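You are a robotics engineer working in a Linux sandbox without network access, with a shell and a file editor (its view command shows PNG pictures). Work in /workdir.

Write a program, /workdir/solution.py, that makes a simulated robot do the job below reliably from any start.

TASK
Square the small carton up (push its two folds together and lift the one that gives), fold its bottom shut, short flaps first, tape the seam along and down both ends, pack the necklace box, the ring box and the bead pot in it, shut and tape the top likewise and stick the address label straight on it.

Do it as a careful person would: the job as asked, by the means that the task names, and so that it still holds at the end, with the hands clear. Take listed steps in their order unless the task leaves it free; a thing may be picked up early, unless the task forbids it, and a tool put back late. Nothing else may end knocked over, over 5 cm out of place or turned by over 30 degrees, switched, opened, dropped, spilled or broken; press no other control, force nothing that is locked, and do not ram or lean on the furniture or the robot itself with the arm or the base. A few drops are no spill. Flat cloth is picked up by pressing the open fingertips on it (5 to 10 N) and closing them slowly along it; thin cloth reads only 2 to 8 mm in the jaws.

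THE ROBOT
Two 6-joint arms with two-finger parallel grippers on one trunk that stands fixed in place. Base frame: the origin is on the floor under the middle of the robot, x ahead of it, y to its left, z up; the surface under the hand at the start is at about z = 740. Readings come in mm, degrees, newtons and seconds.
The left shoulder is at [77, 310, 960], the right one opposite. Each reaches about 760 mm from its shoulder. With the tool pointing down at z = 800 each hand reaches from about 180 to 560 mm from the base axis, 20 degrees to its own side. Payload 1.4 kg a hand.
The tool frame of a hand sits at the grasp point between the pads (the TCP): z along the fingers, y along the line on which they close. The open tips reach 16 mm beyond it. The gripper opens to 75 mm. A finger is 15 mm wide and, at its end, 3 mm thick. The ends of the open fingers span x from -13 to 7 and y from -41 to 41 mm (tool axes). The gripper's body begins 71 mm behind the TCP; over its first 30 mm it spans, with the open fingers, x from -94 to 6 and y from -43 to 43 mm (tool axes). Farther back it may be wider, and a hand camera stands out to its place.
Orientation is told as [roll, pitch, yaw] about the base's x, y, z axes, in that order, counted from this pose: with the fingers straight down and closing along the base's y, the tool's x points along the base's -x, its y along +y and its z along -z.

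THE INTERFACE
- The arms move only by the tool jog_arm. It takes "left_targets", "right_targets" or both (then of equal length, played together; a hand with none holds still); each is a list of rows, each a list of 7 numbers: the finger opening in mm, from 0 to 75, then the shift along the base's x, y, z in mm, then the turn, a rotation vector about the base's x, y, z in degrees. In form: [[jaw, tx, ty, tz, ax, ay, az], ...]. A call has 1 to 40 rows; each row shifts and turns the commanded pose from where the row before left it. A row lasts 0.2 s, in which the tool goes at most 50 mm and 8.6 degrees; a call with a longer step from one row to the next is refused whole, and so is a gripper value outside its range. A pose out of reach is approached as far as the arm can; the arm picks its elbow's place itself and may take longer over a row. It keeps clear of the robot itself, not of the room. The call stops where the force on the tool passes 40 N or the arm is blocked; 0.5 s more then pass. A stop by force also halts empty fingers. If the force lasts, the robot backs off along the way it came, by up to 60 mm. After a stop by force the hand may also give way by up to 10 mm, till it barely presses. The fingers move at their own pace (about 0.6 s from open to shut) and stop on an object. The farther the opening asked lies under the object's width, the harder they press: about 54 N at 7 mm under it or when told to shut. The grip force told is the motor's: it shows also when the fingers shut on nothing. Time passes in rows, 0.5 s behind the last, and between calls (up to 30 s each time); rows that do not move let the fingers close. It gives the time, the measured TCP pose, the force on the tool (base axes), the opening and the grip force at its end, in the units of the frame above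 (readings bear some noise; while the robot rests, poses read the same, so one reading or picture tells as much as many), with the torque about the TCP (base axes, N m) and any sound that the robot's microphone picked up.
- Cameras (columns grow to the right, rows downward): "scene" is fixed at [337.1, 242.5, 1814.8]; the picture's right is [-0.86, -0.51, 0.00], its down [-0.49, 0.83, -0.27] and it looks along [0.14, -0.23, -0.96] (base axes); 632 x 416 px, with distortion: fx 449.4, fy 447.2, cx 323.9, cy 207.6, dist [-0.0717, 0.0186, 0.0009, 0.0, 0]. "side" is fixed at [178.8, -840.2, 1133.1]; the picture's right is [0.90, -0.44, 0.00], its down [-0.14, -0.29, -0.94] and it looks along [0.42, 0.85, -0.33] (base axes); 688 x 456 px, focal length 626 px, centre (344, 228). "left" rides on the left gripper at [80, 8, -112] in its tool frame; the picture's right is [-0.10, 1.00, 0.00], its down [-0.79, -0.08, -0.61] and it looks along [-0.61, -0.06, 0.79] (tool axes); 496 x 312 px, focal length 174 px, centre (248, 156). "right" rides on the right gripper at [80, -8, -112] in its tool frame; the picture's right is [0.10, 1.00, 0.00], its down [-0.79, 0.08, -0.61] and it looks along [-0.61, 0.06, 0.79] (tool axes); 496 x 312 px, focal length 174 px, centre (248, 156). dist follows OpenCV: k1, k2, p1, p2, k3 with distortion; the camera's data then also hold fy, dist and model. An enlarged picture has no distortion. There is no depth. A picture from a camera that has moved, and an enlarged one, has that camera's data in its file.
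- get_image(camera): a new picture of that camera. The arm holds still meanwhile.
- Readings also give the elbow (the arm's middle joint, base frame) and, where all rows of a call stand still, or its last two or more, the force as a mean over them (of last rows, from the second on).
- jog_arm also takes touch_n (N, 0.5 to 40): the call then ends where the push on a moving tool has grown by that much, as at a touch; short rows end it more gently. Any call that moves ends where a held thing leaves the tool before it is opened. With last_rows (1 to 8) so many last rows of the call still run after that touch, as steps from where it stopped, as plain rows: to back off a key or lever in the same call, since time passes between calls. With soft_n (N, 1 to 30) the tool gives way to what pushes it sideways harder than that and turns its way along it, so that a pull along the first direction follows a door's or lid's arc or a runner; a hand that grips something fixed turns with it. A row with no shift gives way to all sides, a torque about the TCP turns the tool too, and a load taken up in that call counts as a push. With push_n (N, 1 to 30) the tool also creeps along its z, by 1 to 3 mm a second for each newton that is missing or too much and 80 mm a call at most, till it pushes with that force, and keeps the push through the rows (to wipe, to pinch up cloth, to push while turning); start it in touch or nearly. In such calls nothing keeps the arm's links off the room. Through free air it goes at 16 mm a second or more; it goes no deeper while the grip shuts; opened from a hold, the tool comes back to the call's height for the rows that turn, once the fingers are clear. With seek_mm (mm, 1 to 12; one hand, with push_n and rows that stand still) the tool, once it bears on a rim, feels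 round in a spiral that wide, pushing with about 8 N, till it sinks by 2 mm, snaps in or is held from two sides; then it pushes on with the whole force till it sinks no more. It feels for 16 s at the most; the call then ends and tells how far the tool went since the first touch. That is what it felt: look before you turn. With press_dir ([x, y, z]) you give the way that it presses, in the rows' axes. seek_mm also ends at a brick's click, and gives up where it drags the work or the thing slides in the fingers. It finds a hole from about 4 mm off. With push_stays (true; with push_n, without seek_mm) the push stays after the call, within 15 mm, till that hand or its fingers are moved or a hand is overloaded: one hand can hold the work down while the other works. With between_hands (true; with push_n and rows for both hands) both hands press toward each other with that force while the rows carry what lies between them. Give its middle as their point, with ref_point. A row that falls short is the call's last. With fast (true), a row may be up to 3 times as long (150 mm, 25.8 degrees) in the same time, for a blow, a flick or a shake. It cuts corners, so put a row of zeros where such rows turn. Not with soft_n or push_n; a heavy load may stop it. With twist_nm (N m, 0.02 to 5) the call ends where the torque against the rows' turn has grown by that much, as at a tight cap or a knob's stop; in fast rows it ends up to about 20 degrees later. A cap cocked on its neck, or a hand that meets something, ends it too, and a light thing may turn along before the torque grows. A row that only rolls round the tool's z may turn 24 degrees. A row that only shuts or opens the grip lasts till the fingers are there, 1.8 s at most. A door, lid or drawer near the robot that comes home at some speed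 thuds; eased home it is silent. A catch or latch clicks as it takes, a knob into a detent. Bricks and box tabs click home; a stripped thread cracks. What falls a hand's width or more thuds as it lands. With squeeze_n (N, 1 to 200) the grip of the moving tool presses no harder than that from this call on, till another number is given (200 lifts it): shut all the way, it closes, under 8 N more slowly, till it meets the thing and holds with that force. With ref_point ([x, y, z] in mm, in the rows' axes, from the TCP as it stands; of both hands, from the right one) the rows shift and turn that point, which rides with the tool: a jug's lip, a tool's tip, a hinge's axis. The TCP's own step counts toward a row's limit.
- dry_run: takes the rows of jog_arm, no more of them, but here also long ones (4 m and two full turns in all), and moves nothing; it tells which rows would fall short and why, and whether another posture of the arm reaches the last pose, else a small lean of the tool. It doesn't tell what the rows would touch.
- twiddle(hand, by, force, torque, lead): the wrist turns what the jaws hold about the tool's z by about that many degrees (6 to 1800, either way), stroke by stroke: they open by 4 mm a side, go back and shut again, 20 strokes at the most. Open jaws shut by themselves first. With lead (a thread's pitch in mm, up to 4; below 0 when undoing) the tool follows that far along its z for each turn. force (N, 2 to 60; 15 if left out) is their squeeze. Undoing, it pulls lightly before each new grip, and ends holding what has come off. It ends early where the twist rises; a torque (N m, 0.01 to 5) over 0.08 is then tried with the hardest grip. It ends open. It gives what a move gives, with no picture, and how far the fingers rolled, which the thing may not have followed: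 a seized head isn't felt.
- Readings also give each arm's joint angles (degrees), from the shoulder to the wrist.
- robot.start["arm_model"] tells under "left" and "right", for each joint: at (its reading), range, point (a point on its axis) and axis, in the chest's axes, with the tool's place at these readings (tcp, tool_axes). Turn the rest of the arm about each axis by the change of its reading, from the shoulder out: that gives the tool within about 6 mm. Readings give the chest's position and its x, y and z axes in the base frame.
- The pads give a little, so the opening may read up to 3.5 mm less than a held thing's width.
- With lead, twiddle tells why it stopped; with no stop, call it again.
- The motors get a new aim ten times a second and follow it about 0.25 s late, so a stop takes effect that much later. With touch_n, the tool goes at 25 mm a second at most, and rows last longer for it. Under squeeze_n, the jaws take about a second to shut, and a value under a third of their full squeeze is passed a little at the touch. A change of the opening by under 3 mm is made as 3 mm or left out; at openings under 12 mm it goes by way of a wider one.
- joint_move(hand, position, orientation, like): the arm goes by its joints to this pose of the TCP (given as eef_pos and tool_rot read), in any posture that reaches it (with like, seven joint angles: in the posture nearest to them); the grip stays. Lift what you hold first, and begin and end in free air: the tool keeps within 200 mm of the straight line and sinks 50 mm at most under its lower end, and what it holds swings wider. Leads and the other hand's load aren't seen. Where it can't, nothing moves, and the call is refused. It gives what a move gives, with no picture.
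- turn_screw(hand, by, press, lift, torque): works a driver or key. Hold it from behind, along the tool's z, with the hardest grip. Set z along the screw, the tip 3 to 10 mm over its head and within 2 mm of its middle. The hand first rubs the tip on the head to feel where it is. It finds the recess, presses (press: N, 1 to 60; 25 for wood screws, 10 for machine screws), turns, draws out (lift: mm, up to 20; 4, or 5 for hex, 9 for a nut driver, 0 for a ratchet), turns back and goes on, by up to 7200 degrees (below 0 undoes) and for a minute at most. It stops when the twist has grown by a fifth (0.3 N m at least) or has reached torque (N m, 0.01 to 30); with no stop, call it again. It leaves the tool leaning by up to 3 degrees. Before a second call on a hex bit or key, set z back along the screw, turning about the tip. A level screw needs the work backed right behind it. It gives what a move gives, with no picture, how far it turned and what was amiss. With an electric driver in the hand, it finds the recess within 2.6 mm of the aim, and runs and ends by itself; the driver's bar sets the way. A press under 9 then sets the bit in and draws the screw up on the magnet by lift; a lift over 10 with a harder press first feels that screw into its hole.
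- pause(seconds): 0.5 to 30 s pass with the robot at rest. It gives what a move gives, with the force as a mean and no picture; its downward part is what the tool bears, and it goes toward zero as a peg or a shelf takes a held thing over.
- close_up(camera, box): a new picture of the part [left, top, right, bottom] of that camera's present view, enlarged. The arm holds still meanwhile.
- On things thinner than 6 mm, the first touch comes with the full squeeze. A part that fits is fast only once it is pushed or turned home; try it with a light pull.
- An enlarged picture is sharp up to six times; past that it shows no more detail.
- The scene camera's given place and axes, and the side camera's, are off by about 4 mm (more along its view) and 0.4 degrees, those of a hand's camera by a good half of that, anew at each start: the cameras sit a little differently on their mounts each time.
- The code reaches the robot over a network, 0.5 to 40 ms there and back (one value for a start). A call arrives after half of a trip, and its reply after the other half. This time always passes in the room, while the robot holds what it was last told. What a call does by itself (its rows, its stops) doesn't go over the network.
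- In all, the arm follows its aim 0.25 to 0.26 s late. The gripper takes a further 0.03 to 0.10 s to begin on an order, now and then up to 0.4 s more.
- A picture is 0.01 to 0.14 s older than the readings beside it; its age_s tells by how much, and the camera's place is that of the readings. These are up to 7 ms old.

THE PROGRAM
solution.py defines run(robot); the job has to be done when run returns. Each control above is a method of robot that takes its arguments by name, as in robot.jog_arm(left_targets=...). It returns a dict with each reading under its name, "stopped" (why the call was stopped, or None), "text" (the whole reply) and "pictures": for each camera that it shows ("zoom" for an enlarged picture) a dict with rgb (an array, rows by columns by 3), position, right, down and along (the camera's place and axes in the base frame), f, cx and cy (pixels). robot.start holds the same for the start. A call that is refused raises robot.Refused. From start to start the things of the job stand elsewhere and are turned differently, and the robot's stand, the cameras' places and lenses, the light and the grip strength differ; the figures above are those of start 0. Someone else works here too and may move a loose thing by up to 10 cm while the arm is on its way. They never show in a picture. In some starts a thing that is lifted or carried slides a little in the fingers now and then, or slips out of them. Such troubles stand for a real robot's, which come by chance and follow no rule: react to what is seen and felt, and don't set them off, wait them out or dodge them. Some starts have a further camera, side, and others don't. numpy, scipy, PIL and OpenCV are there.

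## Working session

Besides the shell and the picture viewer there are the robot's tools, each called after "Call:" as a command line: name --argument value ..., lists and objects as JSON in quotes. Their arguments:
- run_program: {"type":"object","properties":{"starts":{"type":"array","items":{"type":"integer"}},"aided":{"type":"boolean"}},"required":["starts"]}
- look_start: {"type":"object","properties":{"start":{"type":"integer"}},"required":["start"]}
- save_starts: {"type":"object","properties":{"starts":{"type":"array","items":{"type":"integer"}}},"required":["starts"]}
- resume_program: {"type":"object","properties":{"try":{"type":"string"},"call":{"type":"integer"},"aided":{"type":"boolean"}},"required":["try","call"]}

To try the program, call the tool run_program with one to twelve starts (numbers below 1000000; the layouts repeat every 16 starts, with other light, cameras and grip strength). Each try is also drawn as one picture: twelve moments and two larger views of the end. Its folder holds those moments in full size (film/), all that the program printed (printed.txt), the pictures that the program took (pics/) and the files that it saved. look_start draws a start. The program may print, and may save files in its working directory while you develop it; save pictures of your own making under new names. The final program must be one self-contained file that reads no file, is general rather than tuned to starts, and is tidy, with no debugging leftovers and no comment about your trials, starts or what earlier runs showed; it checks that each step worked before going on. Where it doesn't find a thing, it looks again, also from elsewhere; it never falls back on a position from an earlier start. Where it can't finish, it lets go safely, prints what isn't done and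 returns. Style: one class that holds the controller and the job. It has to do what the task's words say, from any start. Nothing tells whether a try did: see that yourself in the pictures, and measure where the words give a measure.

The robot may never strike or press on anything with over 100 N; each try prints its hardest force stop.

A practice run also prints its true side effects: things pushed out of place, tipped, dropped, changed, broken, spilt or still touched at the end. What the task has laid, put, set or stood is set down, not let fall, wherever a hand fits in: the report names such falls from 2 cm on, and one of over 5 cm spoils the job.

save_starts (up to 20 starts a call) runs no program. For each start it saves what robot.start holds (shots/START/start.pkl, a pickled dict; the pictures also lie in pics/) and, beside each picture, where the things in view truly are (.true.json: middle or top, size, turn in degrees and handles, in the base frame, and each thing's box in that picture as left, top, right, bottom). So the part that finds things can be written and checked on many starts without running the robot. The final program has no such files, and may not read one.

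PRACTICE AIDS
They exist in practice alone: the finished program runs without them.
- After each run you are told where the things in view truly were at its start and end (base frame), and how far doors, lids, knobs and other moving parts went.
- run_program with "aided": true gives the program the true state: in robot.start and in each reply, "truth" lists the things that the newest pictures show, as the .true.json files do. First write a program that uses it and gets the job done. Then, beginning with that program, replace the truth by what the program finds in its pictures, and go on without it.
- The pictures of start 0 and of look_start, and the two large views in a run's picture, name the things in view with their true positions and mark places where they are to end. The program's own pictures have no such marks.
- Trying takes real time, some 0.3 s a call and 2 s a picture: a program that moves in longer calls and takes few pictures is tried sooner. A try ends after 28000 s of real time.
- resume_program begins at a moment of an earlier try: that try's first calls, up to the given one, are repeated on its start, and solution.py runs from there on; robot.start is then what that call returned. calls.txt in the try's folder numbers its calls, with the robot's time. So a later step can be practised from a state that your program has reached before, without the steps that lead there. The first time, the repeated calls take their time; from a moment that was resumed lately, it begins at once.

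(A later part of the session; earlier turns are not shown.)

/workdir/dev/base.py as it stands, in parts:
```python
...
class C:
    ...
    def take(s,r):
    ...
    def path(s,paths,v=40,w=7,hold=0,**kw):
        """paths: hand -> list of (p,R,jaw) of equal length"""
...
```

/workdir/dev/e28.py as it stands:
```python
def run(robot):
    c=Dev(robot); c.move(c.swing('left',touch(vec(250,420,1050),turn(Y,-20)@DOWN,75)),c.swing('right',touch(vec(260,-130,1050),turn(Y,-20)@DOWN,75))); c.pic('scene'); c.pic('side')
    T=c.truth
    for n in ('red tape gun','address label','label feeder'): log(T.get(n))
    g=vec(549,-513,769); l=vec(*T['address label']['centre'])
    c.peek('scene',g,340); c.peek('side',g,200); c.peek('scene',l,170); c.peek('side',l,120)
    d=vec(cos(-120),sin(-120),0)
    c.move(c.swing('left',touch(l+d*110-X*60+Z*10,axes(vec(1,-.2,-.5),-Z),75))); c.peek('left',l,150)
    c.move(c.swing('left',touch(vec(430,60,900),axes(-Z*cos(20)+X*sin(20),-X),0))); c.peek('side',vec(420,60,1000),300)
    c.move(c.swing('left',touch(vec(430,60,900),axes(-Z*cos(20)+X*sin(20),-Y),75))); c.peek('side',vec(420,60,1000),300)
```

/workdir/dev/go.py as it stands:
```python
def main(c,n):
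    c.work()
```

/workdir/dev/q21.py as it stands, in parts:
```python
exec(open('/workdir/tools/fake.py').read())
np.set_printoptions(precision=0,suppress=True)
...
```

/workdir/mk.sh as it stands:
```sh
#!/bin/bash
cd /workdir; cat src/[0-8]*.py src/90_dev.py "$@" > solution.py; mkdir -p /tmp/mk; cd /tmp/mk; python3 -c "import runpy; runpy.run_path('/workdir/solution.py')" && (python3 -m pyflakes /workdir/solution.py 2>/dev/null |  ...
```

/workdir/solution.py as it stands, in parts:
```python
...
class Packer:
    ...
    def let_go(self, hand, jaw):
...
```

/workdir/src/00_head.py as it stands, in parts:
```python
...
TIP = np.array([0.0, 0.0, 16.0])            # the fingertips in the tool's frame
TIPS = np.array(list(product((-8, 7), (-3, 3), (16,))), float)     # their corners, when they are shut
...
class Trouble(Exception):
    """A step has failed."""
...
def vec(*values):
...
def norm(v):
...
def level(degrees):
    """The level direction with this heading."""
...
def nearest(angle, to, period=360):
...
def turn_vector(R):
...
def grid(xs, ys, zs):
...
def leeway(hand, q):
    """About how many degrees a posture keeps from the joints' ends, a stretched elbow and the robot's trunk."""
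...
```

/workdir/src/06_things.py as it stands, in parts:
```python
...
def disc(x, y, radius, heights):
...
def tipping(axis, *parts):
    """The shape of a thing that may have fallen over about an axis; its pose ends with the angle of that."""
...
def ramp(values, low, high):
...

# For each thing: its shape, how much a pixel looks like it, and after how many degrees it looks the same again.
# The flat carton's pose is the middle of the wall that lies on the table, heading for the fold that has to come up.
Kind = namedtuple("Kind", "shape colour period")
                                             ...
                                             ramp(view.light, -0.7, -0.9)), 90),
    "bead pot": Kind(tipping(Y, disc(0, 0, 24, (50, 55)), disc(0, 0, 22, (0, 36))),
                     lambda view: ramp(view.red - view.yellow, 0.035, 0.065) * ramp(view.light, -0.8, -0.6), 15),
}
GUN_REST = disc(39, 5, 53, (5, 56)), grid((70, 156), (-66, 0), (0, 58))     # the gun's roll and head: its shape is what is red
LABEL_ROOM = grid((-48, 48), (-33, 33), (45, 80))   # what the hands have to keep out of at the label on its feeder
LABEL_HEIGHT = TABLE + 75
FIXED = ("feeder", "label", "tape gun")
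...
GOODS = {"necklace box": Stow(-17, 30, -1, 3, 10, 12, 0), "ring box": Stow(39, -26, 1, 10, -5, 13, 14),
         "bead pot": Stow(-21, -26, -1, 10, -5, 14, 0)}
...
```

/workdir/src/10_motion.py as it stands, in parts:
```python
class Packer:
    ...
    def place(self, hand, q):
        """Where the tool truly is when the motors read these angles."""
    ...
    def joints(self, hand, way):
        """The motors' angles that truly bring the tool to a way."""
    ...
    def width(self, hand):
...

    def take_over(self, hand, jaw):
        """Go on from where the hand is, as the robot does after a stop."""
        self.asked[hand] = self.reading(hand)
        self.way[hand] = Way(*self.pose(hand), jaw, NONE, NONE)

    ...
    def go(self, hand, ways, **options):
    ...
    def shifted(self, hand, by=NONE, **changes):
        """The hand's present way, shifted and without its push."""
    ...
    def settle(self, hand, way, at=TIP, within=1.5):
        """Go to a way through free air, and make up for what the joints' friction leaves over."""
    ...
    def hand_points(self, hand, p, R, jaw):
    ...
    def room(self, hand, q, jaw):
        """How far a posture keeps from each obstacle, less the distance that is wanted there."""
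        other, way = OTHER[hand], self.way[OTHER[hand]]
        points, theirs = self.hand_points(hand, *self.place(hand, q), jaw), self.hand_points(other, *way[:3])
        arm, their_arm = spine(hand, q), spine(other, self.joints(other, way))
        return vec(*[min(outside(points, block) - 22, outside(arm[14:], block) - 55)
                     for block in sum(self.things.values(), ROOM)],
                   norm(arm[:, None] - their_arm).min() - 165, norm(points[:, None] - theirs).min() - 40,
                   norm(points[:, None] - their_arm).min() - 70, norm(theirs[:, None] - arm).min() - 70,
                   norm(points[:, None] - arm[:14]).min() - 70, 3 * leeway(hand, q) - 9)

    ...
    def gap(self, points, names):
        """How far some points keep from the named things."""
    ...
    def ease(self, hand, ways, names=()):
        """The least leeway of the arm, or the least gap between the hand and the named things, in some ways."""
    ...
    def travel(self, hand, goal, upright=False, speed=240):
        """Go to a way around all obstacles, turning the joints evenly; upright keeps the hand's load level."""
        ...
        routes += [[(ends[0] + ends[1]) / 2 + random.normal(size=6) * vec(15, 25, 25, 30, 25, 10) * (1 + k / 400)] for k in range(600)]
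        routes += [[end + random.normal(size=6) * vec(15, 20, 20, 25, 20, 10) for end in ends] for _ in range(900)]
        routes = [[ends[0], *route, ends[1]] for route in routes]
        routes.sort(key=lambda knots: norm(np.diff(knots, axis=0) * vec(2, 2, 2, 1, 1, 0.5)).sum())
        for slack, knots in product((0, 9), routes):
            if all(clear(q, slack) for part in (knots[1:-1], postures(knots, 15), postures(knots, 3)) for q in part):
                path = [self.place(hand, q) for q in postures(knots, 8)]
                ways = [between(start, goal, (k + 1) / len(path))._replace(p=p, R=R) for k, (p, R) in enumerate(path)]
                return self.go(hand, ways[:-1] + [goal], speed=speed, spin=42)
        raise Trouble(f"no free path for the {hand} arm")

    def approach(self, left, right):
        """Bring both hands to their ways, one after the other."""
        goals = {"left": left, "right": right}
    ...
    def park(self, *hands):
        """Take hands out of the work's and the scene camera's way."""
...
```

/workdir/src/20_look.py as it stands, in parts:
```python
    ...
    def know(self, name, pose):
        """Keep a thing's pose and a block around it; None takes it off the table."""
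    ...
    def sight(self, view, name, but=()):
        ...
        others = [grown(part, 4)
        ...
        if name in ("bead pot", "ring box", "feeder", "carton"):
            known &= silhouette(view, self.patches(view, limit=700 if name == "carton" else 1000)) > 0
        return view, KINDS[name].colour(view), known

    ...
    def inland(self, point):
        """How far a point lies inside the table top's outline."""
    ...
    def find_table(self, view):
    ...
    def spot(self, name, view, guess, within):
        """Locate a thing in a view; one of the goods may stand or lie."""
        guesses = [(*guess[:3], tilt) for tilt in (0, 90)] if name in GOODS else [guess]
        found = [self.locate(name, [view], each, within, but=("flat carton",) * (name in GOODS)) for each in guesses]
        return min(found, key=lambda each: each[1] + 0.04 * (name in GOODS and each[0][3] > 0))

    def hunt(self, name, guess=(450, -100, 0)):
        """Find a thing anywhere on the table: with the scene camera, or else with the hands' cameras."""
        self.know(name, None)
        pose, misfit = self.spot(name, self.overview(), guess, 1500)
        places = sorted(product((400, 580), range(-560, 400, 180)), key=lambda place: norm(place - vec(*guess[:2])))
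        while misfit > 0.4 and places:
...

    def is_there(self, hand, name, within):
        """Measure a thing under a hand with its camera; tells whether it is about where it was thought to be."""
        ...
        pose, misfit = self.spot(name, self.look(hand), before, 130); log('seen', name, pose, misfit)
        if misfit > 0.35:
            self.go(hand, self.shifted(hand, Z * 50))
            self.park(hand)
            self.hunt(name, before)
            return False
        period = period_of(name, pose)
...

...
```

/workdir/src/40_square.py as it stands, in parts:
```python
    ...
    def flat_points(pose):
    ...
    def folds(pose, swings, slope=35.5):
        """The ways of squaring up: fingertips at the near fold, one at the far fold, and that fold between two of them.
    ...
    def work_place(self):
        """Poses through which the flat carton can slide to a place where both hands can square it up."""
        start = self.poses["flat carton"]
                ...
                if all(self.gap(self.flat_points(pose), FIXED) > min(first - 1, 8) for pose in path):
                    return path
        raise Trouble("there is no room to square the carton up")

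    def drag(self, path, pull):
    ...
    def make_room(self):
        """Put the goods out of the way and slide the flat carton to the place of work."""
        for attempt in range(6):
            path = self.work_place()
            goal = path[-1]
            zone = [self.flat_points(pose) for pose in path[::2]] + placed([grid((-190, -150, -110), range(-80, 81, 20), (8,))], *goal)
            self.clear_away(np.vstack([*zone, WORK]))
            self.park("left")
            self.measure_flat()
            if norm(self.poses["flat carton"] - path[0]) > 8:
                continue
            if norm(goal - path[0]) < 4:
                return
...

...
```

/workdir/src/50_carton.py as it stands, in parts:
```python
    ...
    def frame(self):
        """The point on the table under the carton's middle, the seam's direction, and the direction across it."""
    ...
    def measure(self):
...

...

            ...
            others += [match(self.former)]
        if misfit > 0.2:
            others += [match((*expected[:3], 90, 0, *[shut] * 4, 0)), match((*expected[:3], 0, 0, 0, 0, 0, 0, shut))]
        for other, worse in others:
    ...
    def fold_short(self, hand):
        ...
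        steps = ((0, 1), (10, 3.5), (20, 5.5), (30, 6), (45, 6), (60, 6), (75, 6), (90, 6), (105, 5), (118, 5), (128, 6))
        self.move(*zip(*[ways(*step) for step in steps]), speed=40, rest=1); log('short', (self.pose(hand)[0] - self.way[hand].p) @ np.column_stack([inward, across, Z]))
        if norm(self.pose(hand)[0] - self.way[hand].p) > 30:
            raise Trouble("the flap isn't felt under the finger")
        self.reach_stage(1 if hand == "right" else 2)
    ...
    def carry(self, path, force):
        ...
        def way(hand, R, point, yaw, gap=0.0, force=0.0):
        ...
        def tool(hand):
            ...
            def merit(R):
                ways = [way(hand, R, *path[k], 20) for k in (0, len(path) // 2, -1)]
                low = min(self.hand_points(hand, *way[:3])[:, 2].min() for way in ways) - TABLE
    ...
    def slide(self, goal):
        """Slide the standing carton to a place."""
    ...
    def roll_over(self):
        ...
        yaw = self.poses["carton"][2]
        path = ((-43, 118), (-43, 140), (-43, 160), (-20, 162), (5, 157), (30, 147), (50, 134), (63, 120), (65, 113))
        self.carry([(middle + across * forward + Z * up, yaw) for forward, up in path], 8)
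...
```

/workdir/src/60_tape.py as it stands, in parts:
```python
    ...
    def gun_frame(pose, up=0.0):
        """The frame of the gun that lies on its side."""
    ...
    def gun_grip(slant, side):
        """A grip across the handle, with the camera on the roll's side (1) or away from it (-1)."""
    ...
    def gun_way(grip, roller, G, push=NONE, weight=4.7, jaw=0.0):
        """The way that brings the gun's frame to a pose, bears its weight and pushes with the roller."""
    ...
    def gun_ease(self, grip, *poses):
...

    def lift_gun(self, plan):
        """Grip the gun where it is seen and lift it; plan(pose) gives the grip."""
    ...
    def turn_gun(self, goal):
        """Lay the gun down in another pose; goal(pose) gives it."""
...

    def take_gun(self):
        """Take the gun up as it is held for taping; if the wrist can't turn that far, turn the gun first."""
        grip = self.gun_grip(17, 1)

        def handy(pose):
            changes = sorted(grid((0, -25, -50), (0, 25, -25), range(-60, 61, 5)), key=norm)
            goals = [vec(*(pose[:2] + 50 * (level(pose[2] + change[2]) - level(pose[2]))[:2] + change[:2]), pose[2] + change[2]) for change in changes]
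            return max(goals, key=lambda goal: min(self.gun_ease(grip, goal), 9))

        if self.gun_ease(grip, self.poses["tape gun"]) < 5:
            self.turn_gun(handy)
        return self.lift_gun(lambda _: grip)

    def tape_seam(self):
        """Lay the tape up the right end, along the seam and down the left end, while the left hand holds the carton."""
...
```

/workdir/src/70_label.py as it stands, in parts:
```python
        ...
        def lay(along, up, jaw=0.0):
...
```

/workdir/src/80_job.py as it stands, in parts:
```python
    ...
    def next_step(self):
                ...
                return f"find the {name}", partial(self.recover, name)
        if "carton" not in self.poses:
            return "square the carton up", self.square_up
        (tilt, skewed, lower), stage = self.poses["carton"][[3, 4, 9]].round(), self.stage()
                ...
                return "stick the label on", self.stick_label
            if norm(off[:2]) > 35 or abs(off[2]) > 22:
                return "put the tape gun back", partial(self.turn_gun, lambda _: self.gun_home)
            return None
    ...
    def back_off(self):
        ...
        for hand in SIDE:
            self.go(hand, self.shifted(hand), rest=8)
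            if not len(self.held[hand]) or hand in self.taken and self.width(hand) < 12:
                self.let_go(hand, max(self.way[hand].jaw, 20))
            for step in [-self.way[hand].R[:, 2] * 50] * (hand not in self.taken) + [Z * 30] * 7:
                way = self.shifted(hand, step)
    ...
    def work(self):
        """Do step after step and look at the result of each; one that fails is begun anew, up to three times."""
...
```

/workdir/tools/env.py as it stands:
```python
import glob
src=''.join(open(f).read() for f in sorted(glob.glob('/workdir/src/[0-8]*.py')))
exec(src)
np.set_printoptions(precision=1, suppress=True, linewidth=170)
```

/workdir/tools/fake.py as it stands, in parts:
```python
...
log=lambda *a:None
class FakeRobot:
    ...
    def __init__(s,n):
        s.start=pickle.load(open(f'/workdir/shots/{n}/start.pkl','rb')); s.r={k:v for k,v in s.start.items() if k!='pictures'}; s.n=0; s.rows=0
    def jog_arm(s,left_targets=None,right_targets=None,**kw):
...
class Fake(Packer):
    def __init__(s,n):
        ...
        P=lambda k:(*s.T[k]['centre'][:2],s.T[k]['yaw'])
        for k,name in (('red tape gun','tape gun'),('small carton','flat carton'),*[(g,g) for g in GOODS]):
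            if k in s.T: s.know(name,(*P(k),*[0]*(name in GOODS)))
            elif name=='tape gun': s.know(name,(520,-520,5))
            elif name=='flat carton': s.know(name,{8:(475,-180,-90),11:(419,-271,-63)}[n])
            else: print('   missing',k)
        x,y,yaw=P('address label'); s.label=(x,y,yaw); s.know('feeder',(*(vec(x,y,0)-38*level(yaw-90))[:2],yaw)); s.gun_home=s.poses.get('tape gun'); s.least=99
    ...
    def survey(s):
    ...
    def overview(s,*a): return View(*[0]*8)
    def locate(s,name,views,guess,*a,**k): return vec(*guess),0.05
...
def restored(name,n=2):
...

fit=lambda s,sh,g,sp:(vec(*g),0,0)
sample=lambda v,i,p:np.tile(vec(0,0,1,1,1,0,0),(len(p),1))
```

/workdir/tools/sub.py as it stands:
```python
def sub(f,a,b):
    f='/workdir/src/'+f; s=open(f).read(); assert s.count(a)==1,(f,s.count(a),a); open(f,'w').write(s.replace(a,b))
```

```bash
cd /workdir && python3 - <<'E'
exec(open('/workdir/tools/sub.py').read())
sub('06_things.py','''    "bead pot": Kind(tipping(Y, disc(0, 0, 24, (50, 55)), disc(0, 0, 22, (0, 36))),
                     lambda view: ramp(view.red - view.yellow, 0.035, 0.065) * ramp(view.light, -0.8, -0.6), 15),''',
'''    "bead pot": Kind(tipping(Y, disc(0, 0, 24, (50, 55)), disc(0, 0, 22, (0, 36))), pot_colour, 15),''')
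sub('06_things.py','''# For each thing: its shape,''','''def pot_colour(view):
    """The pot's lid is pale, and the beads in it are pink."""
    return np.maximum.reduce([ramp(view.red - view.yellow, 0.035, 0.065) * ramp(view.light, -0.8, -0.6),
                              ramp(view.light, 0.25, 0.35), ramp(view.red, 0.1, 0.16) * ramp(view.red - view.yellow, -0.02, 0.03)])


# For each thing: its shape,''')
sub('20_look.py','''limit=700 if name == "carton" else 1000)) > 0''','''limit=1000 if name == "feeder" else 720)) > 0''')
sub('20_look.py','''        guesses = [(*guess[:3], tilt) for tilt in (0, 90)] if name in GOODS else [guess]
        found = [self.locate(name, [view], each, within, but=("flat carton",) * (name in GOODS)) for each in guesses]
        return min(found, key=lambda each: each[1] + 0.04 * (name in GOODS and each[0][3] > 0))
''','''        guesses = [(*guess[:3], tilt) for tilt in (0, 90)] if name in GOODS else [guess]
        found = []
        for each, reach in product(guesses, (0, within)):
            pose, misfit = self.locate(name, [view], each, reach, but=("flat carton",) * (name in GOODS))
            found.append((pose, misfit + 0.04 * (name in GOODS and each[3] > 0)))
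            if misfit < 0.12:
                break
        return min(found, key=lambda each: each[1])
''')
E
cat > dev/v2.py <<'E'
exec(open('/workdir/tools/fake.py').read().split("fit=lambda")[0])
import sys
def one(n):
    c=Fake(n); T=c.T; c.__class__=Packer; c.poses={}; c.things={}; s=c.robot.start['pictures']['scene']
    K=np.array([[s['f'],0,s['cx']-.5],[0,s.get('fy',s['f']),s['cy']-.5],[0,0,1]]); K2=K.copy(); K2[1,1]=s['f']
    rgb=cv2.undistort(s['rgb'],K,np.array(s.get('dist',np.zeros(5))),None,K2)
    view=c.view('scene',dict(s,rgb=rgb)); c.find_table(view); out=[]
    for name in ("tape gun", "flat carton", "feeder", *GOODS):
        pose,m=c.locate(name,[view],(500,-100,0,*[0]*(name in GOODS)),1500)
        if m<0.4: c.know(name,pose)
        k={'tape gun':'red tape gun','flat carton':'small carton','feeder':'label feeder'}.get(name,name)
        if k in T:
            e=norm(pose[:2]-vec(*T[k]['centre'][:2]))
            if name=='flat carton': e=min(e,abs(e-140))
            if e>30 or m>0.3: out.append(f"{name}:{'MISS' if m>=0.4 else 'WRONG' if e>30 else 'poor'} e={e:.0f} m={m:.2f}")
    if out: print(n,out,flush=True)
for n in map(int,sys.argv[1:]):
    try: one(n)
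    except Exception as e: print(n,repr(e))
E
sed -i "s/{8:(475,-180,-90),11:(419,-271,-63)}\[n\]/{8:(475,-180,-90),11:(419,-271,-63)}.get(n%16,(450,-150,-90))/; s/else: print('   missing',k)/else: pass/" tools/fake.py
(python3 dev/v2.py $(seq 0 15) $(seq 200 211) > /tmp/a1.txt 2>&1 & python3 dev/v2.py $(seq 212 239) > /tmp/a2.txt 2>&1; wait; cat /tmp/a1.txt /tmp/a2.txt)
```

```text
4 ['tape gun:MISS e=167 m=1.00']
5 ['feeder:MISS e=664 m=0.42', 'necklace box:MISS e=6 m=1.00', 'bead pot:WRONG e=149 m=0.32']
6 ['necklace box:MISS e=56 m=1.00', 'ring box:MISS e=271 m=1.00', 'bead pot:MISS e=273 m=1.00']
7 ['necklace box:MISS e=745 m=1.00', 'bead pot:MISS e=686 m=1.00']
10 ['bead pot:MISS e=286 m=0.47']
203 ['tape gun:MISS e=65 m=1.00']
204 ['necklace box:MISS e=290 m=1.00']
207 ['necklace box:MISS e=230 m=1.00', 'bead pot:MISS e=548 m=1.00']
208 ['tape gun:MISS e=566 m=1.00', 'necklace box:MISS e=50 m=1.00', 'ring box:MISS e=9 m=1.00', 'bead pot:MISS e=835 m=1.00']
212 ['tape gun:MISS e=195 m=1.00']
213 ['feeder:MISS e=586 m=0.47', 'necklace box:MISS e=650 m=1.00', 'ring box:WRONG e=216 m=0.32', 'bead pot:WRONG e=140 m=0.22']
217 ['tape gun:MISS e=140 m=1.00']
219 ['tape gun:MISS e=121 m=1.00']
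220 ['necklace box:MISS e=324 m=1.00', 'bead pot:WRONG e=160 m=0.34']
221 ['tape gun:MISS e=73 m=1.00']
224 ['tape gun:MISS e=140 m=1.00', 'necklace box:MISS e=7 m=1.00', 'ring box:MISS e=611 m=1.00']
226 ['bead pot:MISS e=724 m=1.00']
228 ['tape gun:MISS e=213 m=1.00']
229 ['feeder:MISS e=572 m=0.45', 'necklace box:MISS e=261 m=1.00', 'ring box:MISS e=249 m=0.66', 'bead pot:WRONG e=641 m=0.36']
230 ['feeder:MISS e=687 m=0.43', 'necklace box:MISS e=729 m=1.00']
231 ['necklace box:MISS e=5 m=1.00', 'ring box:MISS e=701 m=0.77', 'bead pot:MISS e=695 m=0.47']
234 ['ring box:MISS e=6 m=1.00', 'bead pot:MISS e=745 m=1.00']
235 ['feeder:poor e=10 m=0.37']
236 ['ring box:MISS e=186 m=1.00']
237 ['tape gun:MISS e=75 m=0.65']
239 ['necklace box:MISS e=222 m=1.00']
```

```bash
cd /workdir && cat > dev/v3.py <<'E'
exec(open('/workdir/tools/fake.py').read())
c=restored('106_30_245'); o,s,f=c.frame(); M=np.column_stack([s,f,Z])
mv=Fake.move
def m2(self,left=None,right=None,**kw):
    if left is not None and not isinstance(left,Way) and 'travel' in [x.name for x in traceback.extract_stack()]:
        for w in list(left)[-9:]: print((w.p+w.R@TIP-o)@M, round(self.gap(self.hand_points('left',*w[:3]),['carton'])), w.jaw, self.joints('left',w))
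    return mv(self,left,right,**kw)
Fake.move=m2
c.slide(c.rolling)
E
python3 dev/v3.py
```

```text
[-199.3  412.7  211.6] 100 0 [ -5.8   3.9 127.6 -17.1  81.1 -23.1]
[-150.6  370.2  230.1] 100 0 [  1.5   3.8 129.3 -24.8  79.4 -26.4]
[-110.   318.8  250.4] 100 0 [  8.7   3.7 131.  -32.6  77.7 -29.8]
[-79.  260.3 272.2] 100 0 [ 16.    3.6 132.7 -40.4  76.  -33.1]
[-59.2 196.7 295.2] 100 0 [ 23.3   3.5 134.4 -48.1  74.3 -36.4]
[-51.5 130.2 318.8] 100 0 [ 30.5   3.4 136.1 -55.9  72.6 -39.8]
[-56.2  63.4 342.9] 100 0 [ 37.8   3.4 137.7 -63.7  70.9 -43.1]
[-75.1   9.6 228.4] 48 0 [ 45.5   8.9 142.4 -56.   73.6 -46.1]
[-128.   -31.7  123.1] 20 0 [ 53.1  14.5 147.1 -48.4  76.2 -49. ]
```

```bash
cd /workdir && python3 - <<'E'
exec(open('/workdir/tools/sub.py').read())
sub('10_motion.py','''        points, theirs = self.hand_points(hand, *self.place(hand, q), jaw), self.hand_points(other, *way[:3])
''','''        p, R = self.place(hand, q)
        points, theirs = np.vstack([self.hand_points(hand, p, R, jaw), p + TIPS @ R.T]), self.hand_points(other, *way[:3])
''')
sub('10_motion.py','''                return self.go(hand, ways[:-1] + [goal], speed=speed, spin=42)
''','''                self.go(hand, ways[:-1] + [goal], speed=speed, spin=42)
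                if self.strayed(hand):
                    raise Trouble(f"the {hand} hand is caught on something")
                return
''')
sub('10_motion.py','''    def take_over(self, hand, jaw):''','''    def strayed(self, hand):
        """Whether something keeps the hand from its way."""
        return norm(self.pose(hand)[0] - self.way[hand].p) > 35

    def take_over(self, hand, jaw):''')
sub('50_carton.py','''        if norm(self.pose(hand)[0] - self.way[hand].p) > 30:
''','''        if self.strayed(hand):
''')
sub('50_carton.py',"; log('short', (self.pose(hand)[0] - self.way[hand].p) @ np.column_stack([inward, across, Z]))","")
sub('80_job.py','''            self.go(hand, self.shifted(hand), rest=8)
''','''            self.go(hand, self.shifted(hand), rest=8)
            if self.strayed(hand):
                self.go(hand, self.shifted(hand, self.pose(hand)[0] - self.way[hand].p), speed=80)
''')
sub('50_carton.py','''        path = ((-43, 118), (-43, 140), (-43, 160), (-20, 162), (5, 157), (30, 147), (50, 134), (63, 120), (65, 113))''',
'''        path = ((-43, 120), (-43, 150), (-43, 190), (-35, 188), (-10, 177), (20, 163), (45, 148), (60, 132), (65, 113))''')
sub('50_carton.py','''for k in (0, len(path) // 2, -1)]''','''for k in (0, 2, -1)]''')
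sub('50_carton.py','''        if misfit > 0.2:
            others''','''        if misfit > 0.1:
            others''')
sub('20_look.py','''    def hunt(self, name, guess=(450, -100, 0)):
        """Find a thing anywhere on the table: with the scene camera, or else with the hands' cameras."""
        self.know(name, None)
        pose, misfit = self.spot(name, self.overview(), guess, 1500)
''','''    def hunt(self, name, guess=(450, -100, 0), gone=False):
        """Find a thing anywhere on the table: with the scene camera, or else with the hands' cameras.

        If it has been seen to be gone from the guess, the scene camera isn't believed to see it there."""
        self.know(name, None)
        pose, misfit = self.spot(name, self.overview(), guess, 1500)
        misfit += gone and norm(pose[:2] - guess[:2]) < 20
''')
sub('20_look.py','''        if misfit > 0.35:
            self.go(hand, self.shifted(hand, Z * 50))
            self.park(hand)
            self.hunt(name, before)
''','''        if misfit > (0.5 if norm((pose - before)[:2]) < 12 else 0.35):
            self.go(hand, self.shifted(hand, Z * 50))
            self.park(hand)
            self.hunt(name, before, gone=True)
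''')
E
grep -h '^seen' runs/106_*/log.txt | awk '{print $2,$3,$NF}' | sort | awk '{k=$1" "$2; a[k]=a[k]" "$3} END{for(k in a) print k, a[k]}' | tr -s ' ' | python3 -c "
import sys,numpy as np
for l in sys.stdin:
    w=l.split(); v=np.array(list(map(float,w[2:]))); print(w[:2],len(v),np.percentile(v,[10,50,75,90,100]))"
cat > dev/v4.py <<'E'
exec(open('/workdir/tools/fake.py').read())
c=restored('106_53_40'); c.know('bead pot',(350,203,0,0))
start=c.poses['flat carton']; print(start, c.gap(c.flat_points(start),FIXED))
for goal in ((456,-140,-84),(450,-70,-84),(450,-70,-72),(480,-70,-72),(430,-70,-92),(418,-66,-90),(450,-40,-84),(450,-20,-80)):
    g=vec(*goal); out=[]
    for hand,opts in (('left',(0,10,20)),('right',range(16,49,8))):
        for sw in opts:
            stop,edge,notch=c.folds(g,(sw,sw))
            ways={"left": [stop(), stop(up=60), *(stop(lean=48, up=up, back=0.65 * up) for up in (0, 25, 50))],"right": [edge(back=24), edge(up=50, back=24), notch(65), notch(135)]}[hand]
            out.append((round(c.ease(hand,ways)),round(min(c.gap(c.hand_points(hand,*w[:3]),FIXED) for w in ways))))
    print(goal,round(c.gap(c.flat_points(g),FIXED)),out)
E
python3 dev/v4.py
```

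```text
['ring', 'box'] 42 [0.05  0.09  0.12  0.139 0.15 ]
['necklace', 'box'] 34 [0.02   0.03   0.0375 0.057  0.07  ]
['tape', 'gun'] 74 [0.02   0.06   0.5775 0.59   0.62  ]
['bead', 'pot'] 34 [0.123 0.2   0.37  0.38  0.41 ]
[417.9 -65.8 -90. ] 45.01733937324057
(456, -140, -84) -3 [(31, 9), (36, 2), (39, 0), (21, -23), (27, -23), (31, -24), (35, -24), (39, -24)]
(450, -70, -84) 46 [(36, -25), (40, -28), (44, -28), (28, -11), (32, -9), (36, -7), (38, -7), (40, -7)]
(450, -70, -72) 28 [(41, -22), (36, -19), (33, -9), (9, 3), (17, 3), (23, 0), (28, -7), (32, -7)]
(480, -70, -72) 22 [(40, -25), (43, -28), (40, -23), (-6, 1), (7, 3), (15, 3), (21, 3), (26, 1)]
(430, -70, -92) 38 [(33, -25), (38, -25), (42, -28), (36, -9), (38, -1), (40, 6), (42, 6), (38, 10)]
(418, -66, -90) 45 [(37, -25), (41, -27), (44, -28), (37, -7), (39, 1), (41, 10), (42, 11), (37, 14)]
(450, -40, -84) 45 [(37, -31), (41, -31), (45, -31), (28, 4), (31, 5), (34, 7), (36, 9), (38, 11)]
(450, -20, -80) 18 [(40, -31), (43, -31), (42, -29), (25, 3), (29, 9), (32, 20), (34, 22), (36, 26)]
```

```bash
cd /workdir && grep -H "left the tool\|thud\|leant\|blocked" runs/106_*/log.txt runs/103_*/log.txt | cut -c1-170; grep -c . runs/106_*/log.txt | head -0; grep -H "TROUBLE" runs/106_start{35,40,50,59}/log.txt; grep -h "^label\|^inside" runs/106_*/log.txt | cut -c1-80; grep -h "t#" runs/106_start50/log.txt | head -34 | cut -c1-110
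```

```text
runs/103_start30/log.txt:   !#467 stopped in row 27 (left hand): the arm was blocked (hand on something outside); the commanded pose is now the measured one
runs/103_start30/log.txt:TROUBLE #467 an arm was stopped (stopped in row 27 (left hand): the arm was blocked (hand on something outside); the commanded pose is now the me
runs/103_start33/log.txt:   !#49 stopped in row 6 (left hand): the held thing left the tool; the commanded pose is now the measured one
runs/103_start33/log.txt:TROUBLE #49 an arm was stopped (stopped in row 6 (left hand): the held thing left the tool; the commanded pose is now the measured one) ['square_
runs/103_start33/log.txt:   !#206 stopped in row 36 (right hand): the held thing left the tool; the commanded pose is now the measured one
runs/103_start33/log.txt:TROUBLE #206 an arm was stopped (stopped in row 36 (right hand): the held thing left the tool; the commanded pose is now the measured one) ['tape
runs/103_start36/log.txt:   !#313 the right forearm leant on something, up to 4 N
runs/103_start36/log.txt:   !#314 the right forearm leant on something, up to 9 N
runs/103_start43/log.txt:   !#308 the right forearm leant on something, up to 4 N
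runs/103_start43/log.txt:   !#341 stopped in row 5 (right hand): the held thing left the tool; the commanded pose is now the measured one
runs/103_start43/log.txt:TROUBLE #341 an arm was stopped (stopped in row 5 (right hand): the held thing left the tool; the commanded pose is now the measured one) ['pack:
inside necklace box [-18.4  25.   -0.7] 0.0 0.2
inside ring box [ 42.2 -31.3   1.6] 0.0 0.1
inside bead pot [-11.7 -30.4 -37.2] 0.0 0.29
label [ 1.9  4.2 -0.6] 0.04
inside necklace box [-16.1  27.3  -0.1] 0.0 0.19
inside ring box [ 44.4 -27.8   0.8] 0.0 0.11
inside bead pot [-13.2 -30.2 -44.2] 0.0 0.1
label [-2.3  4.  -0.9] 0.01
inside necklace box [-23.3  29.6  -0.3] 0.0 0.19
inside ring box [ 38.5 -30.8   1.6] 0.0 0.14
inside bead pot [-16.4 -30.6 -43.6] 0.0 0.06
label [-3.   2.3 -0.9] 0.03
inside necklace box [-18.3  32.5   0. ] 0.0 0.17
inside ring box [ 37.9 -26.8   0.4] 0.0 0.15
inside bead pot [ -9.3 -29.6 -44.9] 0.0 0.07
label [-0.4  1.1 -0.2] 0.02
inside necklace box [-28.9  31.1  -0.2] 0.0 0.19
inside ring box [ 37.8 -29.4  -0.3] 0.0 0.18
inside bead pot [  8.3 -29.5  -4.6] 90.0 0.38
label [-2.5  3.3  0.1] 0.01
      t#173 [135. -46.  92.] 0.0 [137.3  -0.1 -45.5] F [-0.1 -0.8 -1.2]
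      t#174 [122. -46.  92.] 0.2 [124.4  -0.4 -45.9] F [-0.8 -1.4 -1. ]
      t#175 [115.5 -46.   92. ] 0.2 [122.8  -0.1 -44.3] F [-2.  -0.3 -1.6]
      t#176 [115.5 -46.   92.   -5. ] -0.1 [118.1   0.9 -44. ] F [-4.7  0.2  0.1]
      t#177 [115.5 -18.   90.   -5.   -1. ] -0.6 [118.3   1.2 -15.3] F [-5.6 -0.2  0.4]
      t#178 [118.3 -11.   88.   -3.5  -1. ] -1.2 [119.5   1.4  -6.5] F [-4.1  0.1  0.7]
      t#179 [118.3  -5.   88.   -3.   -1. ] -1.9 [119.4   1.8   0.1] F [-1.8  0.1 -0.5]
      t#180 [118.3   0.   88.   -2.5  -1. ] -3.4 [112.6   3.7   8. ] F [-1.6  0.3 -0.9]
      t#181 [118.3   4.   88.   -2.5  -1. ] -4.7 [108.5   3.2  11.9] F [-2.1 -0.9 -1.4]
      t#182 [118.3   8.   88.   -2.5  -1. ] -3.3 [91.1 -3.4 13.3] F [-0.4  0.  -0.1]
      t#183 [91.1 12.  88.  -1.   4. ] 0.7 [80.7 -1.6 12.5] F [-0.1 -0.6 -5.8]
      t#184 [60. 12. 88. -1.  8.] 1.4 [57.5 -1.9 11.5] F [-1.   0.8 -9.8]
      t#187 [30. 12. 79. -1.  9.] 1.6 [23.7 -0.4 11.5] F [-1.2  0.3 -9.8]
      t#188 [ 0. 12. 70. -1.  9.] 1.2 [-1.4  1.1 12.2] F [-1.7 -0.4 -9.9]
      t#189 [-30.  12.  59.  -1.   9.] 0.3 [-31.9   2.2  12.9] F [-1.4 -0.6 -8.7]
      t#190 [-55.  12.  50.  -1.   9.] -0.3 [-57.8   1.5  12.9] F [-0.8 -0.3 -8.8]
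      t#191 [-74.  12.  36.  -1.   7.] -1.3 [-77.3   2.4  13.9] F [-0.7  0.4 -7.4]
      t#192 [-82.  12.  36.  -1.   6.] -2.2 [-84.2   2.3  14.4] F [-0.4 -0.6 -6.3]
      t#193 [-87.  12.  36.  -1.   6.] -2.9 [-89.7   1.8  14.2] F [-1.2  0.7 -5.7]
      t#194 [-92.  12.  36.  -1.   6.] -3.5 [-94.2   1.4  14.3] F [-1.1  0.1 -6.3]
      t#195 [-97.   12.   36.   -1.    4.5] -4.6 [-114.2    2.8    0.5] F [ 0.1 -0.  -2.3]
      t#196 [-115.5  -12.    36.     1.5    1. ] 1.5 [-112.    -3.7  -12.9] F [ 0.6  0.5 -0.5]
      t#197 [-115.5  -14.    36.     6.5    1. ] 3.4 [-108.    -4.7  -13. ] F [ 4.2  1.  -0.7]
      t#198 [-115.5  -29.    38.     6.5    1. ] 4.3 [-107.6   -2.3  -23.9] F [ 5.1 -0.3 -1.3]
      t#199 [-115.5  -44.    42.     6.5    1. ] 4.3 [-107.1   -0.1  -40.3] F [ 6.3 -1.3 -0.8]
      t#200 [-115.5  -44.    55.     5.     1. ] 3.7 [-108.2    1.6  -43.8] F [ 4.8 -0.4 -0.2]
      t#201 [-115.5  -44.    55. ] 1.2 [-116.1    6.3  -42.1] F [-0.9  0.3  0. ]
      t#202 [-145.  -44.   55.] -0.5 [-144.6    4.1  -40.4] F [ 1.2 -0.6 -2.1]
      t#449 [135. -46.  92.] -0.3 [137.5   0.7 -46.2] F [-0.9 -0.3 -0.2]
      t#450 [122. -46.  92.] -0.4 [126.5   0.3 -46.1] F [-0.3  0.2 -1. ]
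      t#451 [115.5 -46.   92. ] -0.5 [125.8   0.3 -44.7] F [-1.6 -0.1  0. ]
      t#452 [115.5 -46.   92.   -5. ] -1.0 [120.6   1.2 -45.3] F [-5.5 -0.2 -1. ]
      t#453 [115.5 -18.   90.   -5.   -1. ] -1.5 [120.8   1.3 -16.6] F [-6.2 -1.  -0.5]
      t#454 [120.8 -11.   88.   -3.5  -1. ] -1.6 [122.4   0.3  -9.7] F [-2.7  0.9  0.5]
```

```bash
cd /workdir && python3 - <<'E'
exec(open('/workdir/tools/sub.py').read())
sub('60_tape.py','''    def take_gun(self):
        """Take the gun up as it is held for taping; if the wrist can't turn that far, turn the gun first."""
        grip = self.gun_grip(17, 1)

        def handy(pose):
            changes = sorted(grid((0, -25, -50), (0, 25, -25), range(-60, 61, 5)), key=norm)
            goals = [vec(*(pose[:2] + 50 * (level(pose[2] + change[2]) - level(pose[2]))[:2] + change[:2]), pose[2] + change[2]) for change in changes]
            return max(goals, key=lambda goal: min(self.gun_ease(grip, goal), 9))

        if self.gun_ease(grip, self.poses["tape gun"]) < 5:
            self.turn_gun(handy)
        return self.lift_gun(lambda _: grip)
''','''    def handy(self, pose, aside=0):
        """A pose near the gun's, or some way to the right of it, in which it can be taken up for taping."""
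        changes = sorted(grid((0, -25, -50), vec(0, 25, -25) - aside, range(-60, 61, 5)), key=norm)
        goals = [pose + change + 50 * (level(pose[2] + change[2]) - level(pose[2])) for change in changes]
        return max(goals, key=lambda goal: min(self.gun_ease(self.gun_grip(17, 1), goal), 9))

    def take_gun(self):
        """Take the gun up as it is held for taping; if the wrist can't turn that far, turn the gun first."""
        grip = self.gun_grip(17, 1)
        if self.gun_ease(grip, self.poses["tape gun"]) < 5:
            self.turn_gun(self.handy)
        return self.lift_gun(lambda _: grip)
''')
sub('40_square.py','''                    return path
        raise Trouble("there is no room to square the carton up")
''','''                    return path
        return None
''')
sub('40_square.py','''can slide to a place where both hands can square it up."""''','''can slide to a place where both hands can square it up; or None."""''')
sub('40_square.py','''            path = self.work_place()
            goal = path[-1]
''','''            path = self.work_place()
            if not path and attempt:
                raise Trouble("there is no room to square the carton up")
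            if not path:
                self.turn_gun(partial(self.handy, aside=125))
                self.park("right")
                continue
            goal = path[-1]
''')
sub('40_square.py','''"""Put the goods out of the way and slide''','''"""Put the goods, and if need be the tape gun, out of the way and slide''')
E
cat > dev/q8b.py <<'E'
exec(open('/workdir/tools/fake.py').read())
import sys
for n in map(int,sys.argv[1:]):
    t=time.time(); c=Fake(n); g=c.poses['tape gun']; 
    if n%16==5: c.know('tape gun',(444,-408,5)); c.gun_home=None
    print('== layout',n,c.poses['tape gun']); c.work(); print(c.steps[-3:],len(c.steps),c.robot.n,round(c.least,1),round(time.time()-t)); print({k:v for k,v in c.stat.items() if v[0]<6 or v[1]<15})
E
(python3 dev/q8b.py 5 1 > /tmp/a1.txt 2>&1 & python3 dev/q8b.py 15 14 > /tmp/a2.txt 2>&1; wait; cat /tmp/a1.txt /tmp/a2.txt)
```

```text
== layout 5 [ 444. -408.    5.]
trouble: the tape gun can't be gripped
trouble: the tape gun can't be gripped
trouble: the tape gun can't be gripped
trouble: the tape gun can't be gripped
Not done: square the carton up, and all that follows it.
['square the carton up', 'square the carton up', 'square the carton up'] 6 166 5.7 259
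{}
== layout 1 [ 520. -520.    5.]
The carton is packed, taped and labelled.
['tape the top', 'stick the label on', 'put the tape gun back'] 23 417 4.5 131
{'square_upr': [24, 8, 'tape gun', 107], 'carryTr': [8, 8, 'tape gun', 33]}
== layout 15 [ 499. -463.    5.]
The carton is packed, taped and labelled.
['tape the top', 'stick the label on', 'put the tape gun back'] 23 421 0.8 106
{'square_upr': [42, 7, 'tape gun', 107], 'bend_overl': [30, 11, 'bead pot', 23], 'carryTr': [1, -1, 'tape gun', 44], 'pickTl': [28, 6, 'label', 0]}
== layout 14 [ 520. -520.    5.]
The carton is packed, taped and labelled.
['tape the top', 'stick the label on', 'put the tape gun back'] 23 409 4.5 145
{'pickl': [21, 13, 'label', 0], 'square_upl': [41, 10, 'label', 83], 'bend_overl': [40, 11, 'label', 28], 'carryTl': [15, 6, 'label', 43], 'carryTr': [6, 6, 'tape gun', 31], 'fold_longTl': [7, 3, 'label', 81]}
```

```bash
cd /workdir && cat > dev/v5.py <<'E'
exec(open('/workdir/tools/fake.py').read())
G={}
for n in [*range(16),*range(200,240)]:
    c=Fake(n)
    if 'red tape gun' in c.T: G.setdefault(n%16,set()).add(tuple(round(x) for x in c.T['red tape gun']['centre'][:2]))
print(sorted(G.items()))
c=Fake(5); c.survey(); c.know('tape gun',(444,-408,5)); pose=c.poses['tape gun']; goal=c.handy(pose,125); print(goal)
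for sl in range(10,41,5):
    g=c.gun_grip(sl,-1); w=c.gun_way(g,*c.gun_frame(pose),jaw=55)
    print(sl,round(c.gun_ease(g,pose)),round(c.gun_ease(g,goal)),c.joints('right',w),{t:round(c.gap(c.hand_points('right',*w[:3]),[t])) for t in ('flat carton',)}, round(leeway('right',c.joints('right',w))))
for sl in range(0,41,10):
    g=c.gun_grip(sl,1); w=c.gun_way(g,*c.gun_frame(pose),jaw=55); print(sl,round(c.gun_ease(g,pose)),c.joints('right',w))
E
python3 dev/v5.py
```

```text
[(0, {(449, -513)}), (4, {(499, -513)}), (6, {(449, -463)}), (9, {(448, -613)}), (11, {(498, -563), (499, -563)}), (13, {(498, -563), (499, -563)}), (15, {(499, -463)})]
[ 437.5 -487.4   30. ]
10 40 31 [-20.8  36.2 109.6  25.3  85.7 -25.4] {'flat carton': 100} 42
15 42 33 [-21.8  33.2 115.1  18.2  83.3 -26. ] {'flat carton': 100} 43
20 40 34 [-22.9  30.6 120.5  11.1  80.8 -26.5] {'flat carton': 100} 40
25 37 35 [-24.1  28.5 125.5   3.8  78.1 -26.8] {'flat carton': 100} 37
30 35 37 [-25.4  27.  130.4  -3.8  75.4 -26.9] {'flat carton': 100} 35
35 33 38 [-26.7  26.  135.  -11.8  72.4 -26.9] {'flat carton': 100} 33
40 32 39 [-28.1  25.8 139.3 -20.2  69.4 -26.6] {'flat carton': 100} 32
0 -32 [-25.3  30.5 121.1  28.4  90.  149.7]
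10 -29 [-28.   27.4 130.7  13.5  84.6 147.4]
20 -28 [-30.9  26.9 139.1  -2.4  78.4 145.7]
30 -27 [-33.9  29.7 146.  -19.9  71.7 145. ]
40 -28 [-36.8  36.4 150.8 -39.3  64.6 145.6]
```

```bash
cd /workdir && python3 - <<'E'
exec(open('/workdir/tools/sub.py').read())
s=open('src/60_tape.py').read()
a=s.index('    def lift_gun('); b=s.index('    def tape_seam(')
s=s[:a]+'''    def gun_ready(self, pose, need=4):
        """Whether the gun would lie out of the carton's way, and so that it can be taken up for taping."""
        return pose[1] < -470 - 6 * need and self.gun_ease(self.gun_grip(*TAPING_GRIP), pose) > need

    def ready_place(self, home):
        """Such a pose that is near the gun's own place."""
        changes = sorted(grid((0, -25, -50, 25), range(-175, 51, 25), range(-90, 91, 5)), key=norm)
        return next((home + change for change in changes if self.gun_ready(home + change, 9)), home)

    def lift_gun(self, plan):
        """Grip the gun where it is seen and lift it; plan(pose) gives the grip and the pose to lay it down in."""
        for _ in range(6):
            pose = self.poses["tape gun"]
            self.travel("right", self.gun_way(plan(pose)[0], *self.gun_frame(pose, 80), weight=0, jaw=75))
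            if not self.is_there("right", "tape gun", 15):
                continue
            pose = self.poses["tape gun"]
            grip, goal = plan(pose)
            way = self.gun_way(grip, *self.gun_frame(pose), weight=0, jaw=55)
            if norm(turn_vector(way.R @ self.way["right"].R.T)) > 25:
                continue
            miss = self.settle("right", way._replace(p=way.p + Z * 45))
            if not self.is_there("right", "tape gun", 12):
                continue
            self.go("right", way._replace(p=way.p + miss), speed=80, rest=1)
            self.go("right", self.shifted("right", jaw=0), rest=4)
            if abs(self.width("right") - 22) < 4:
                (roller, G), (p, R) = self.gun_frame(pose), self.pose("right")
                self.grip = (p - roller) @ G, G.T @ R
                self.gun_home = pose if self.gun_home is None else self.gun_home
                self.take("right", "tape gun", pose)
                self.go("right", self.gun_way(self.grip, *self.gun_frame(pose, 30)), speed=60)
                return goal
            self.let_go("right", 55)
            self.go("right", self.shifted("right", Z * 80))
        raise Trouble("the tape gun can't be gripped")

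    def lay_gun(self, pose):
        self.travel("right", self.gun_way(self.grip, *self.gun_frame(pose, 30)))
        self.go("right", self.gun_way(self.grip, *self.gun_frame(pose, 10)), speed=60)
        self.go("right", self.gun_way(self.grip, *self.gun_frame(pose), weight=1), speed=25, rest=1)
        self.let_go("right", 55)
        self.know("tape gun", pose)
        self.go("right", self.shifted("right", Z * 80))

    def move_gun(self, place):
        """Lay the gun down in the pose that place(home) gives, or turned as far towards it as the wrist allows."""
        def plan(pose):
            goal = place(pose if self.gun_home is None else self.gun_home)
            grips = [self.gun_grip(slant, side) for side, slant in product((-1, 1), (20, 30, 10, 40, 0, -20))]
            for need, short in product((7, 2), sorted(range(-160, 181, 20), key=abs)):
                for grip in grips:
                    if self.gun_ease(grip, pose) > need and self.gun_ease(grip, goal + Z * short) > need:
                        return grip, goal + Z * short
            raise Trouble("the tape gun is out of reach")

        self.lay_gun(self.lift_gun(plan))

    def take_gun(self):
        """Take the gun up as it is held for taping; gives where it lay."""
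        def plan(pose):
            if not self.gun_ready(pose, 1):
                raise Trouble("the tape gun has been moved")
            return self.gun_grip(*TAPING_GRIP), pose

        return self.lift_gun(plan)

'''+s[b:]
open('src/60_tape.py','w').write(s)
sub('06_things.py','''LABEL_ROOM =''','''TAPING_GRIP = 17, 1     # the hand's slant and its camera's side on the gun's handle
LABEL_ROOM =''')
sub('40_square.py','''                    return path
        return None
''','''                    return path
        raise Trouble("there is no room to square the carton up")
''')
sub('40_square.py','''square it up; or None."""''','''square it up."""''')
sub('40_square.py','''            if not path and attempt:
                raise Trouble("there is no room to square the carton up")
            if not path:
                self.turn_gun(partial(self.handy, aside=125))
                self.park("right")
                continue
''','')
sub('40_square.py','''"""Put the goods, and if need be the tape gun, out of the way and slide''','''"""Put the goods out of the way and slide''')
sub('80_job.py','''        if "carton" not in self.poses:
            return "square''','''        if self.seams < 2 and not self.gun_ready(self.poses["tape gun"]):
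            return "lay the tape gun ready", partial(self.move_gun, self.ready_place)
        if "carton" not in self.poses:
            return "square''')
sub('80_job.py','''            if norm(off[:2]) > 35 or abs(off[2]) > 22:
                return "put the tape gun back", partial(self.turn_gun, lambda _: self.gun_home)''','''            if norm(off[:2]) > 25 or abs(nearest(off[2], 0)) > 15:
                return "put the tape gun back", partial(self.move_gun, lambda home: home)''')
E
cat > dev/v5.py <<'E'
exec(open('/workdir/tools/fake.py').read())
c=Fake(5); c.survey()
for home in ((444,-408,5),(449,-463,5),(499,-463,5),(449,-513,5),(499,-513,5),(550,-513,5),(498,-563,5),(448,-613,5),(548,-613,5),(400,-600,-20),(600,-500,30)):
    t=time.time(); c.know('tape gun',home); g=c.ready_place(vec(*home)); print(home,g,round(c.gun_ease(c.gun_grip(17,1),g)),round(time.time()-t,1))
E
python3 dev/v5.py
sed -i "s/if n%16==5: c.know('tape gun',(444,-408,5)); c.gun_home=None/c.know('tape gun',{5:(444,-408,5),1:(548,-613,5),14:(449,-613,5)}.get(n,g)); c.gun_home=None/" dev/q8b.py
(python3 dev/q8b.py 5 1 > /tmp/a1.txt 2>&1 & python3 dev/q8b.py 15 6 > /tmp/a2.txt 2>&1; wait; cat /tmp/a1.txt /tmp/a2.txt)
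```

```text
(444, -408, 5) [ 444. -533.   25.] 12 0.0
(449, -463, 5) [ 449. -538.   25.] 12 0.0
(499, -463, 5) [ 499. -538.   30.] 12 0.0
(449, -513, 5) [ 449. -538.   25.] 12 0.0
(499, -513, 5) [ 499. -538.   30.] 12 0.0
(550, -513, 5) [ 550. -538.   35.] 10 0.1
(498, -563, 5) [ 498. -563.   25.] 9 0.0
(448, -613, 5) [ 448. -613.   20.] 13 0.0
(548, -613, 5) [ 523. -588.   25.] 9 0.2
(400, -600, -20) [ 400. -600.   15.] 12 0.1
(600, -500, 30) [ 550. -525.   35.] 12 0.2
== layout 5 [ 444. -408.    5.]
The carton is packed, taped and labelled.
['tape the top', 'stick the label on', 'put the tape gun back'] 24 387 4.5 117
{'square_upr': [37, 9, 'tape gun', 107], 'carryTr': [8, 9, 'tape gun', 33], 'pickTl': [23, 11, 'label', 0]}
== layout 1 [ 548. -613.    5.]
The carton is packed, taped and labelled.
['tape the top', 'stick the label on', 'put the tape gun back'] 24 410 3.9 122
{}
== layout 15 [ 499. -463.    5.]
The carton is packed, taped and labelled.
['tape the top', 'stick the label on', 'put the tape gun back'] 24 421 6.8 103
{'square_upr': [24, 9, 'tape gun', 107], 'bend_overl': [32, 12, 'bead pot', 23], 'pickTl': [28, 6, 'label', 0]}
== layout 6 [ 520. -520.    5.]
The carton is packed, taped and labelled.
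['tape the top', 'stick the label on', 'put the tape gun back'] 24 410 3.9 106
{'bend_overl': [32, 12, 'ring box', 23], 'pickTl': [24, 7, 'label', 0]}
```

```bash
cd /workdir && python3 - <<'E'
exec(open('/workdir/tools/fake.py').read())
import glob
for s in (30,32,35,36,40,47,49,50,53,59):
    f=sorted(glob.glob(f'ck/106_{s}_*.pkl'),key=lambda f:int(f.split('_')[-1][:-4]))[1]; c=restored(f[3:-4])
    ys=[y for y in range(-1100,900,10) if c.inland((500,y))>0]; xs=[x for x in range(100,1300,10) if c.inland((x,-560))>0]
    print(s,ys[0],ys[-1],xs[:1],c.poses['tape gun'],c.poses['feeder'])
E
```

```text
30 -890 330 [240] [ 437.9 -615.3    5.6] [569.7  22.4   0.2]
32 -830 440 [260] [ 458.6 -515.     5.4] [600.8 106.1  21.6]
35 -800 450 [300] [ 501.  -505.2    5.4] [670.   87.2 -22.2]
36 -850 440 [290] [ 489.5 -510.1    5.3] [650.1  93.2   9.4]
40 -900 390 [300] [ 498.7 -559.     5.7] [629.7  86.6  -1.5]
47 -730 350 [290] [ 493.9 -459.3    5.8] [620.3 196.4  11.7]
49 -940 340 [360] [ 557.3 -607.8    5.7] [719.1 -68.3  29.8]
50 -840 420 [340] [ 544.  -509.9    6.2] [689.6 110.6 -31.3]
53 -660 520 [330] [ 443.6 -418.     5.3] [494.8 186.7 -12.5]
59 -880 390 [300] [ 495.  -551.9    5.3] [585.3  18.4 -37. ]
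```

```bash
cd /workdir && python3 - <<'E'
exec(open('/workdir/tools/sub.py').read())
sub('60_tape.py','pose[1] < -470 - 6 * need','pose[1] < -482 - 7 * need')
E
python3 dev/v5.py && ./mk.sh dev/go.py
```

```text
(444, -408, 5) [ 444. -558.   25.] 14 0.0
(449, -463, 5) [ 449. -563.   25.] 14 0.0
(499, -463, 5) [ 499. -563.   25.] 9 0.0
(449, -513, 5) [ 449. -563.   25.] 14 0.0
(499, -513, 5) [ 499. -563.   25.] 9 0.0
(550, -513, 5) [ 525. -563.   30.] 12 0.1
(498, -563, 5) [ 498. -563.   25.] 9 0.0
(448, -613, 5) [ 448. -613.   20.] 13 0.0
(548, -613, 5) [ 523. -588.   25.] 9 0.2
(400, -600, -20) [ 400. -600.   15.] 12 0.1
(600, -500, 30) [ 550. -550.   30.] 9 0.1
built
```

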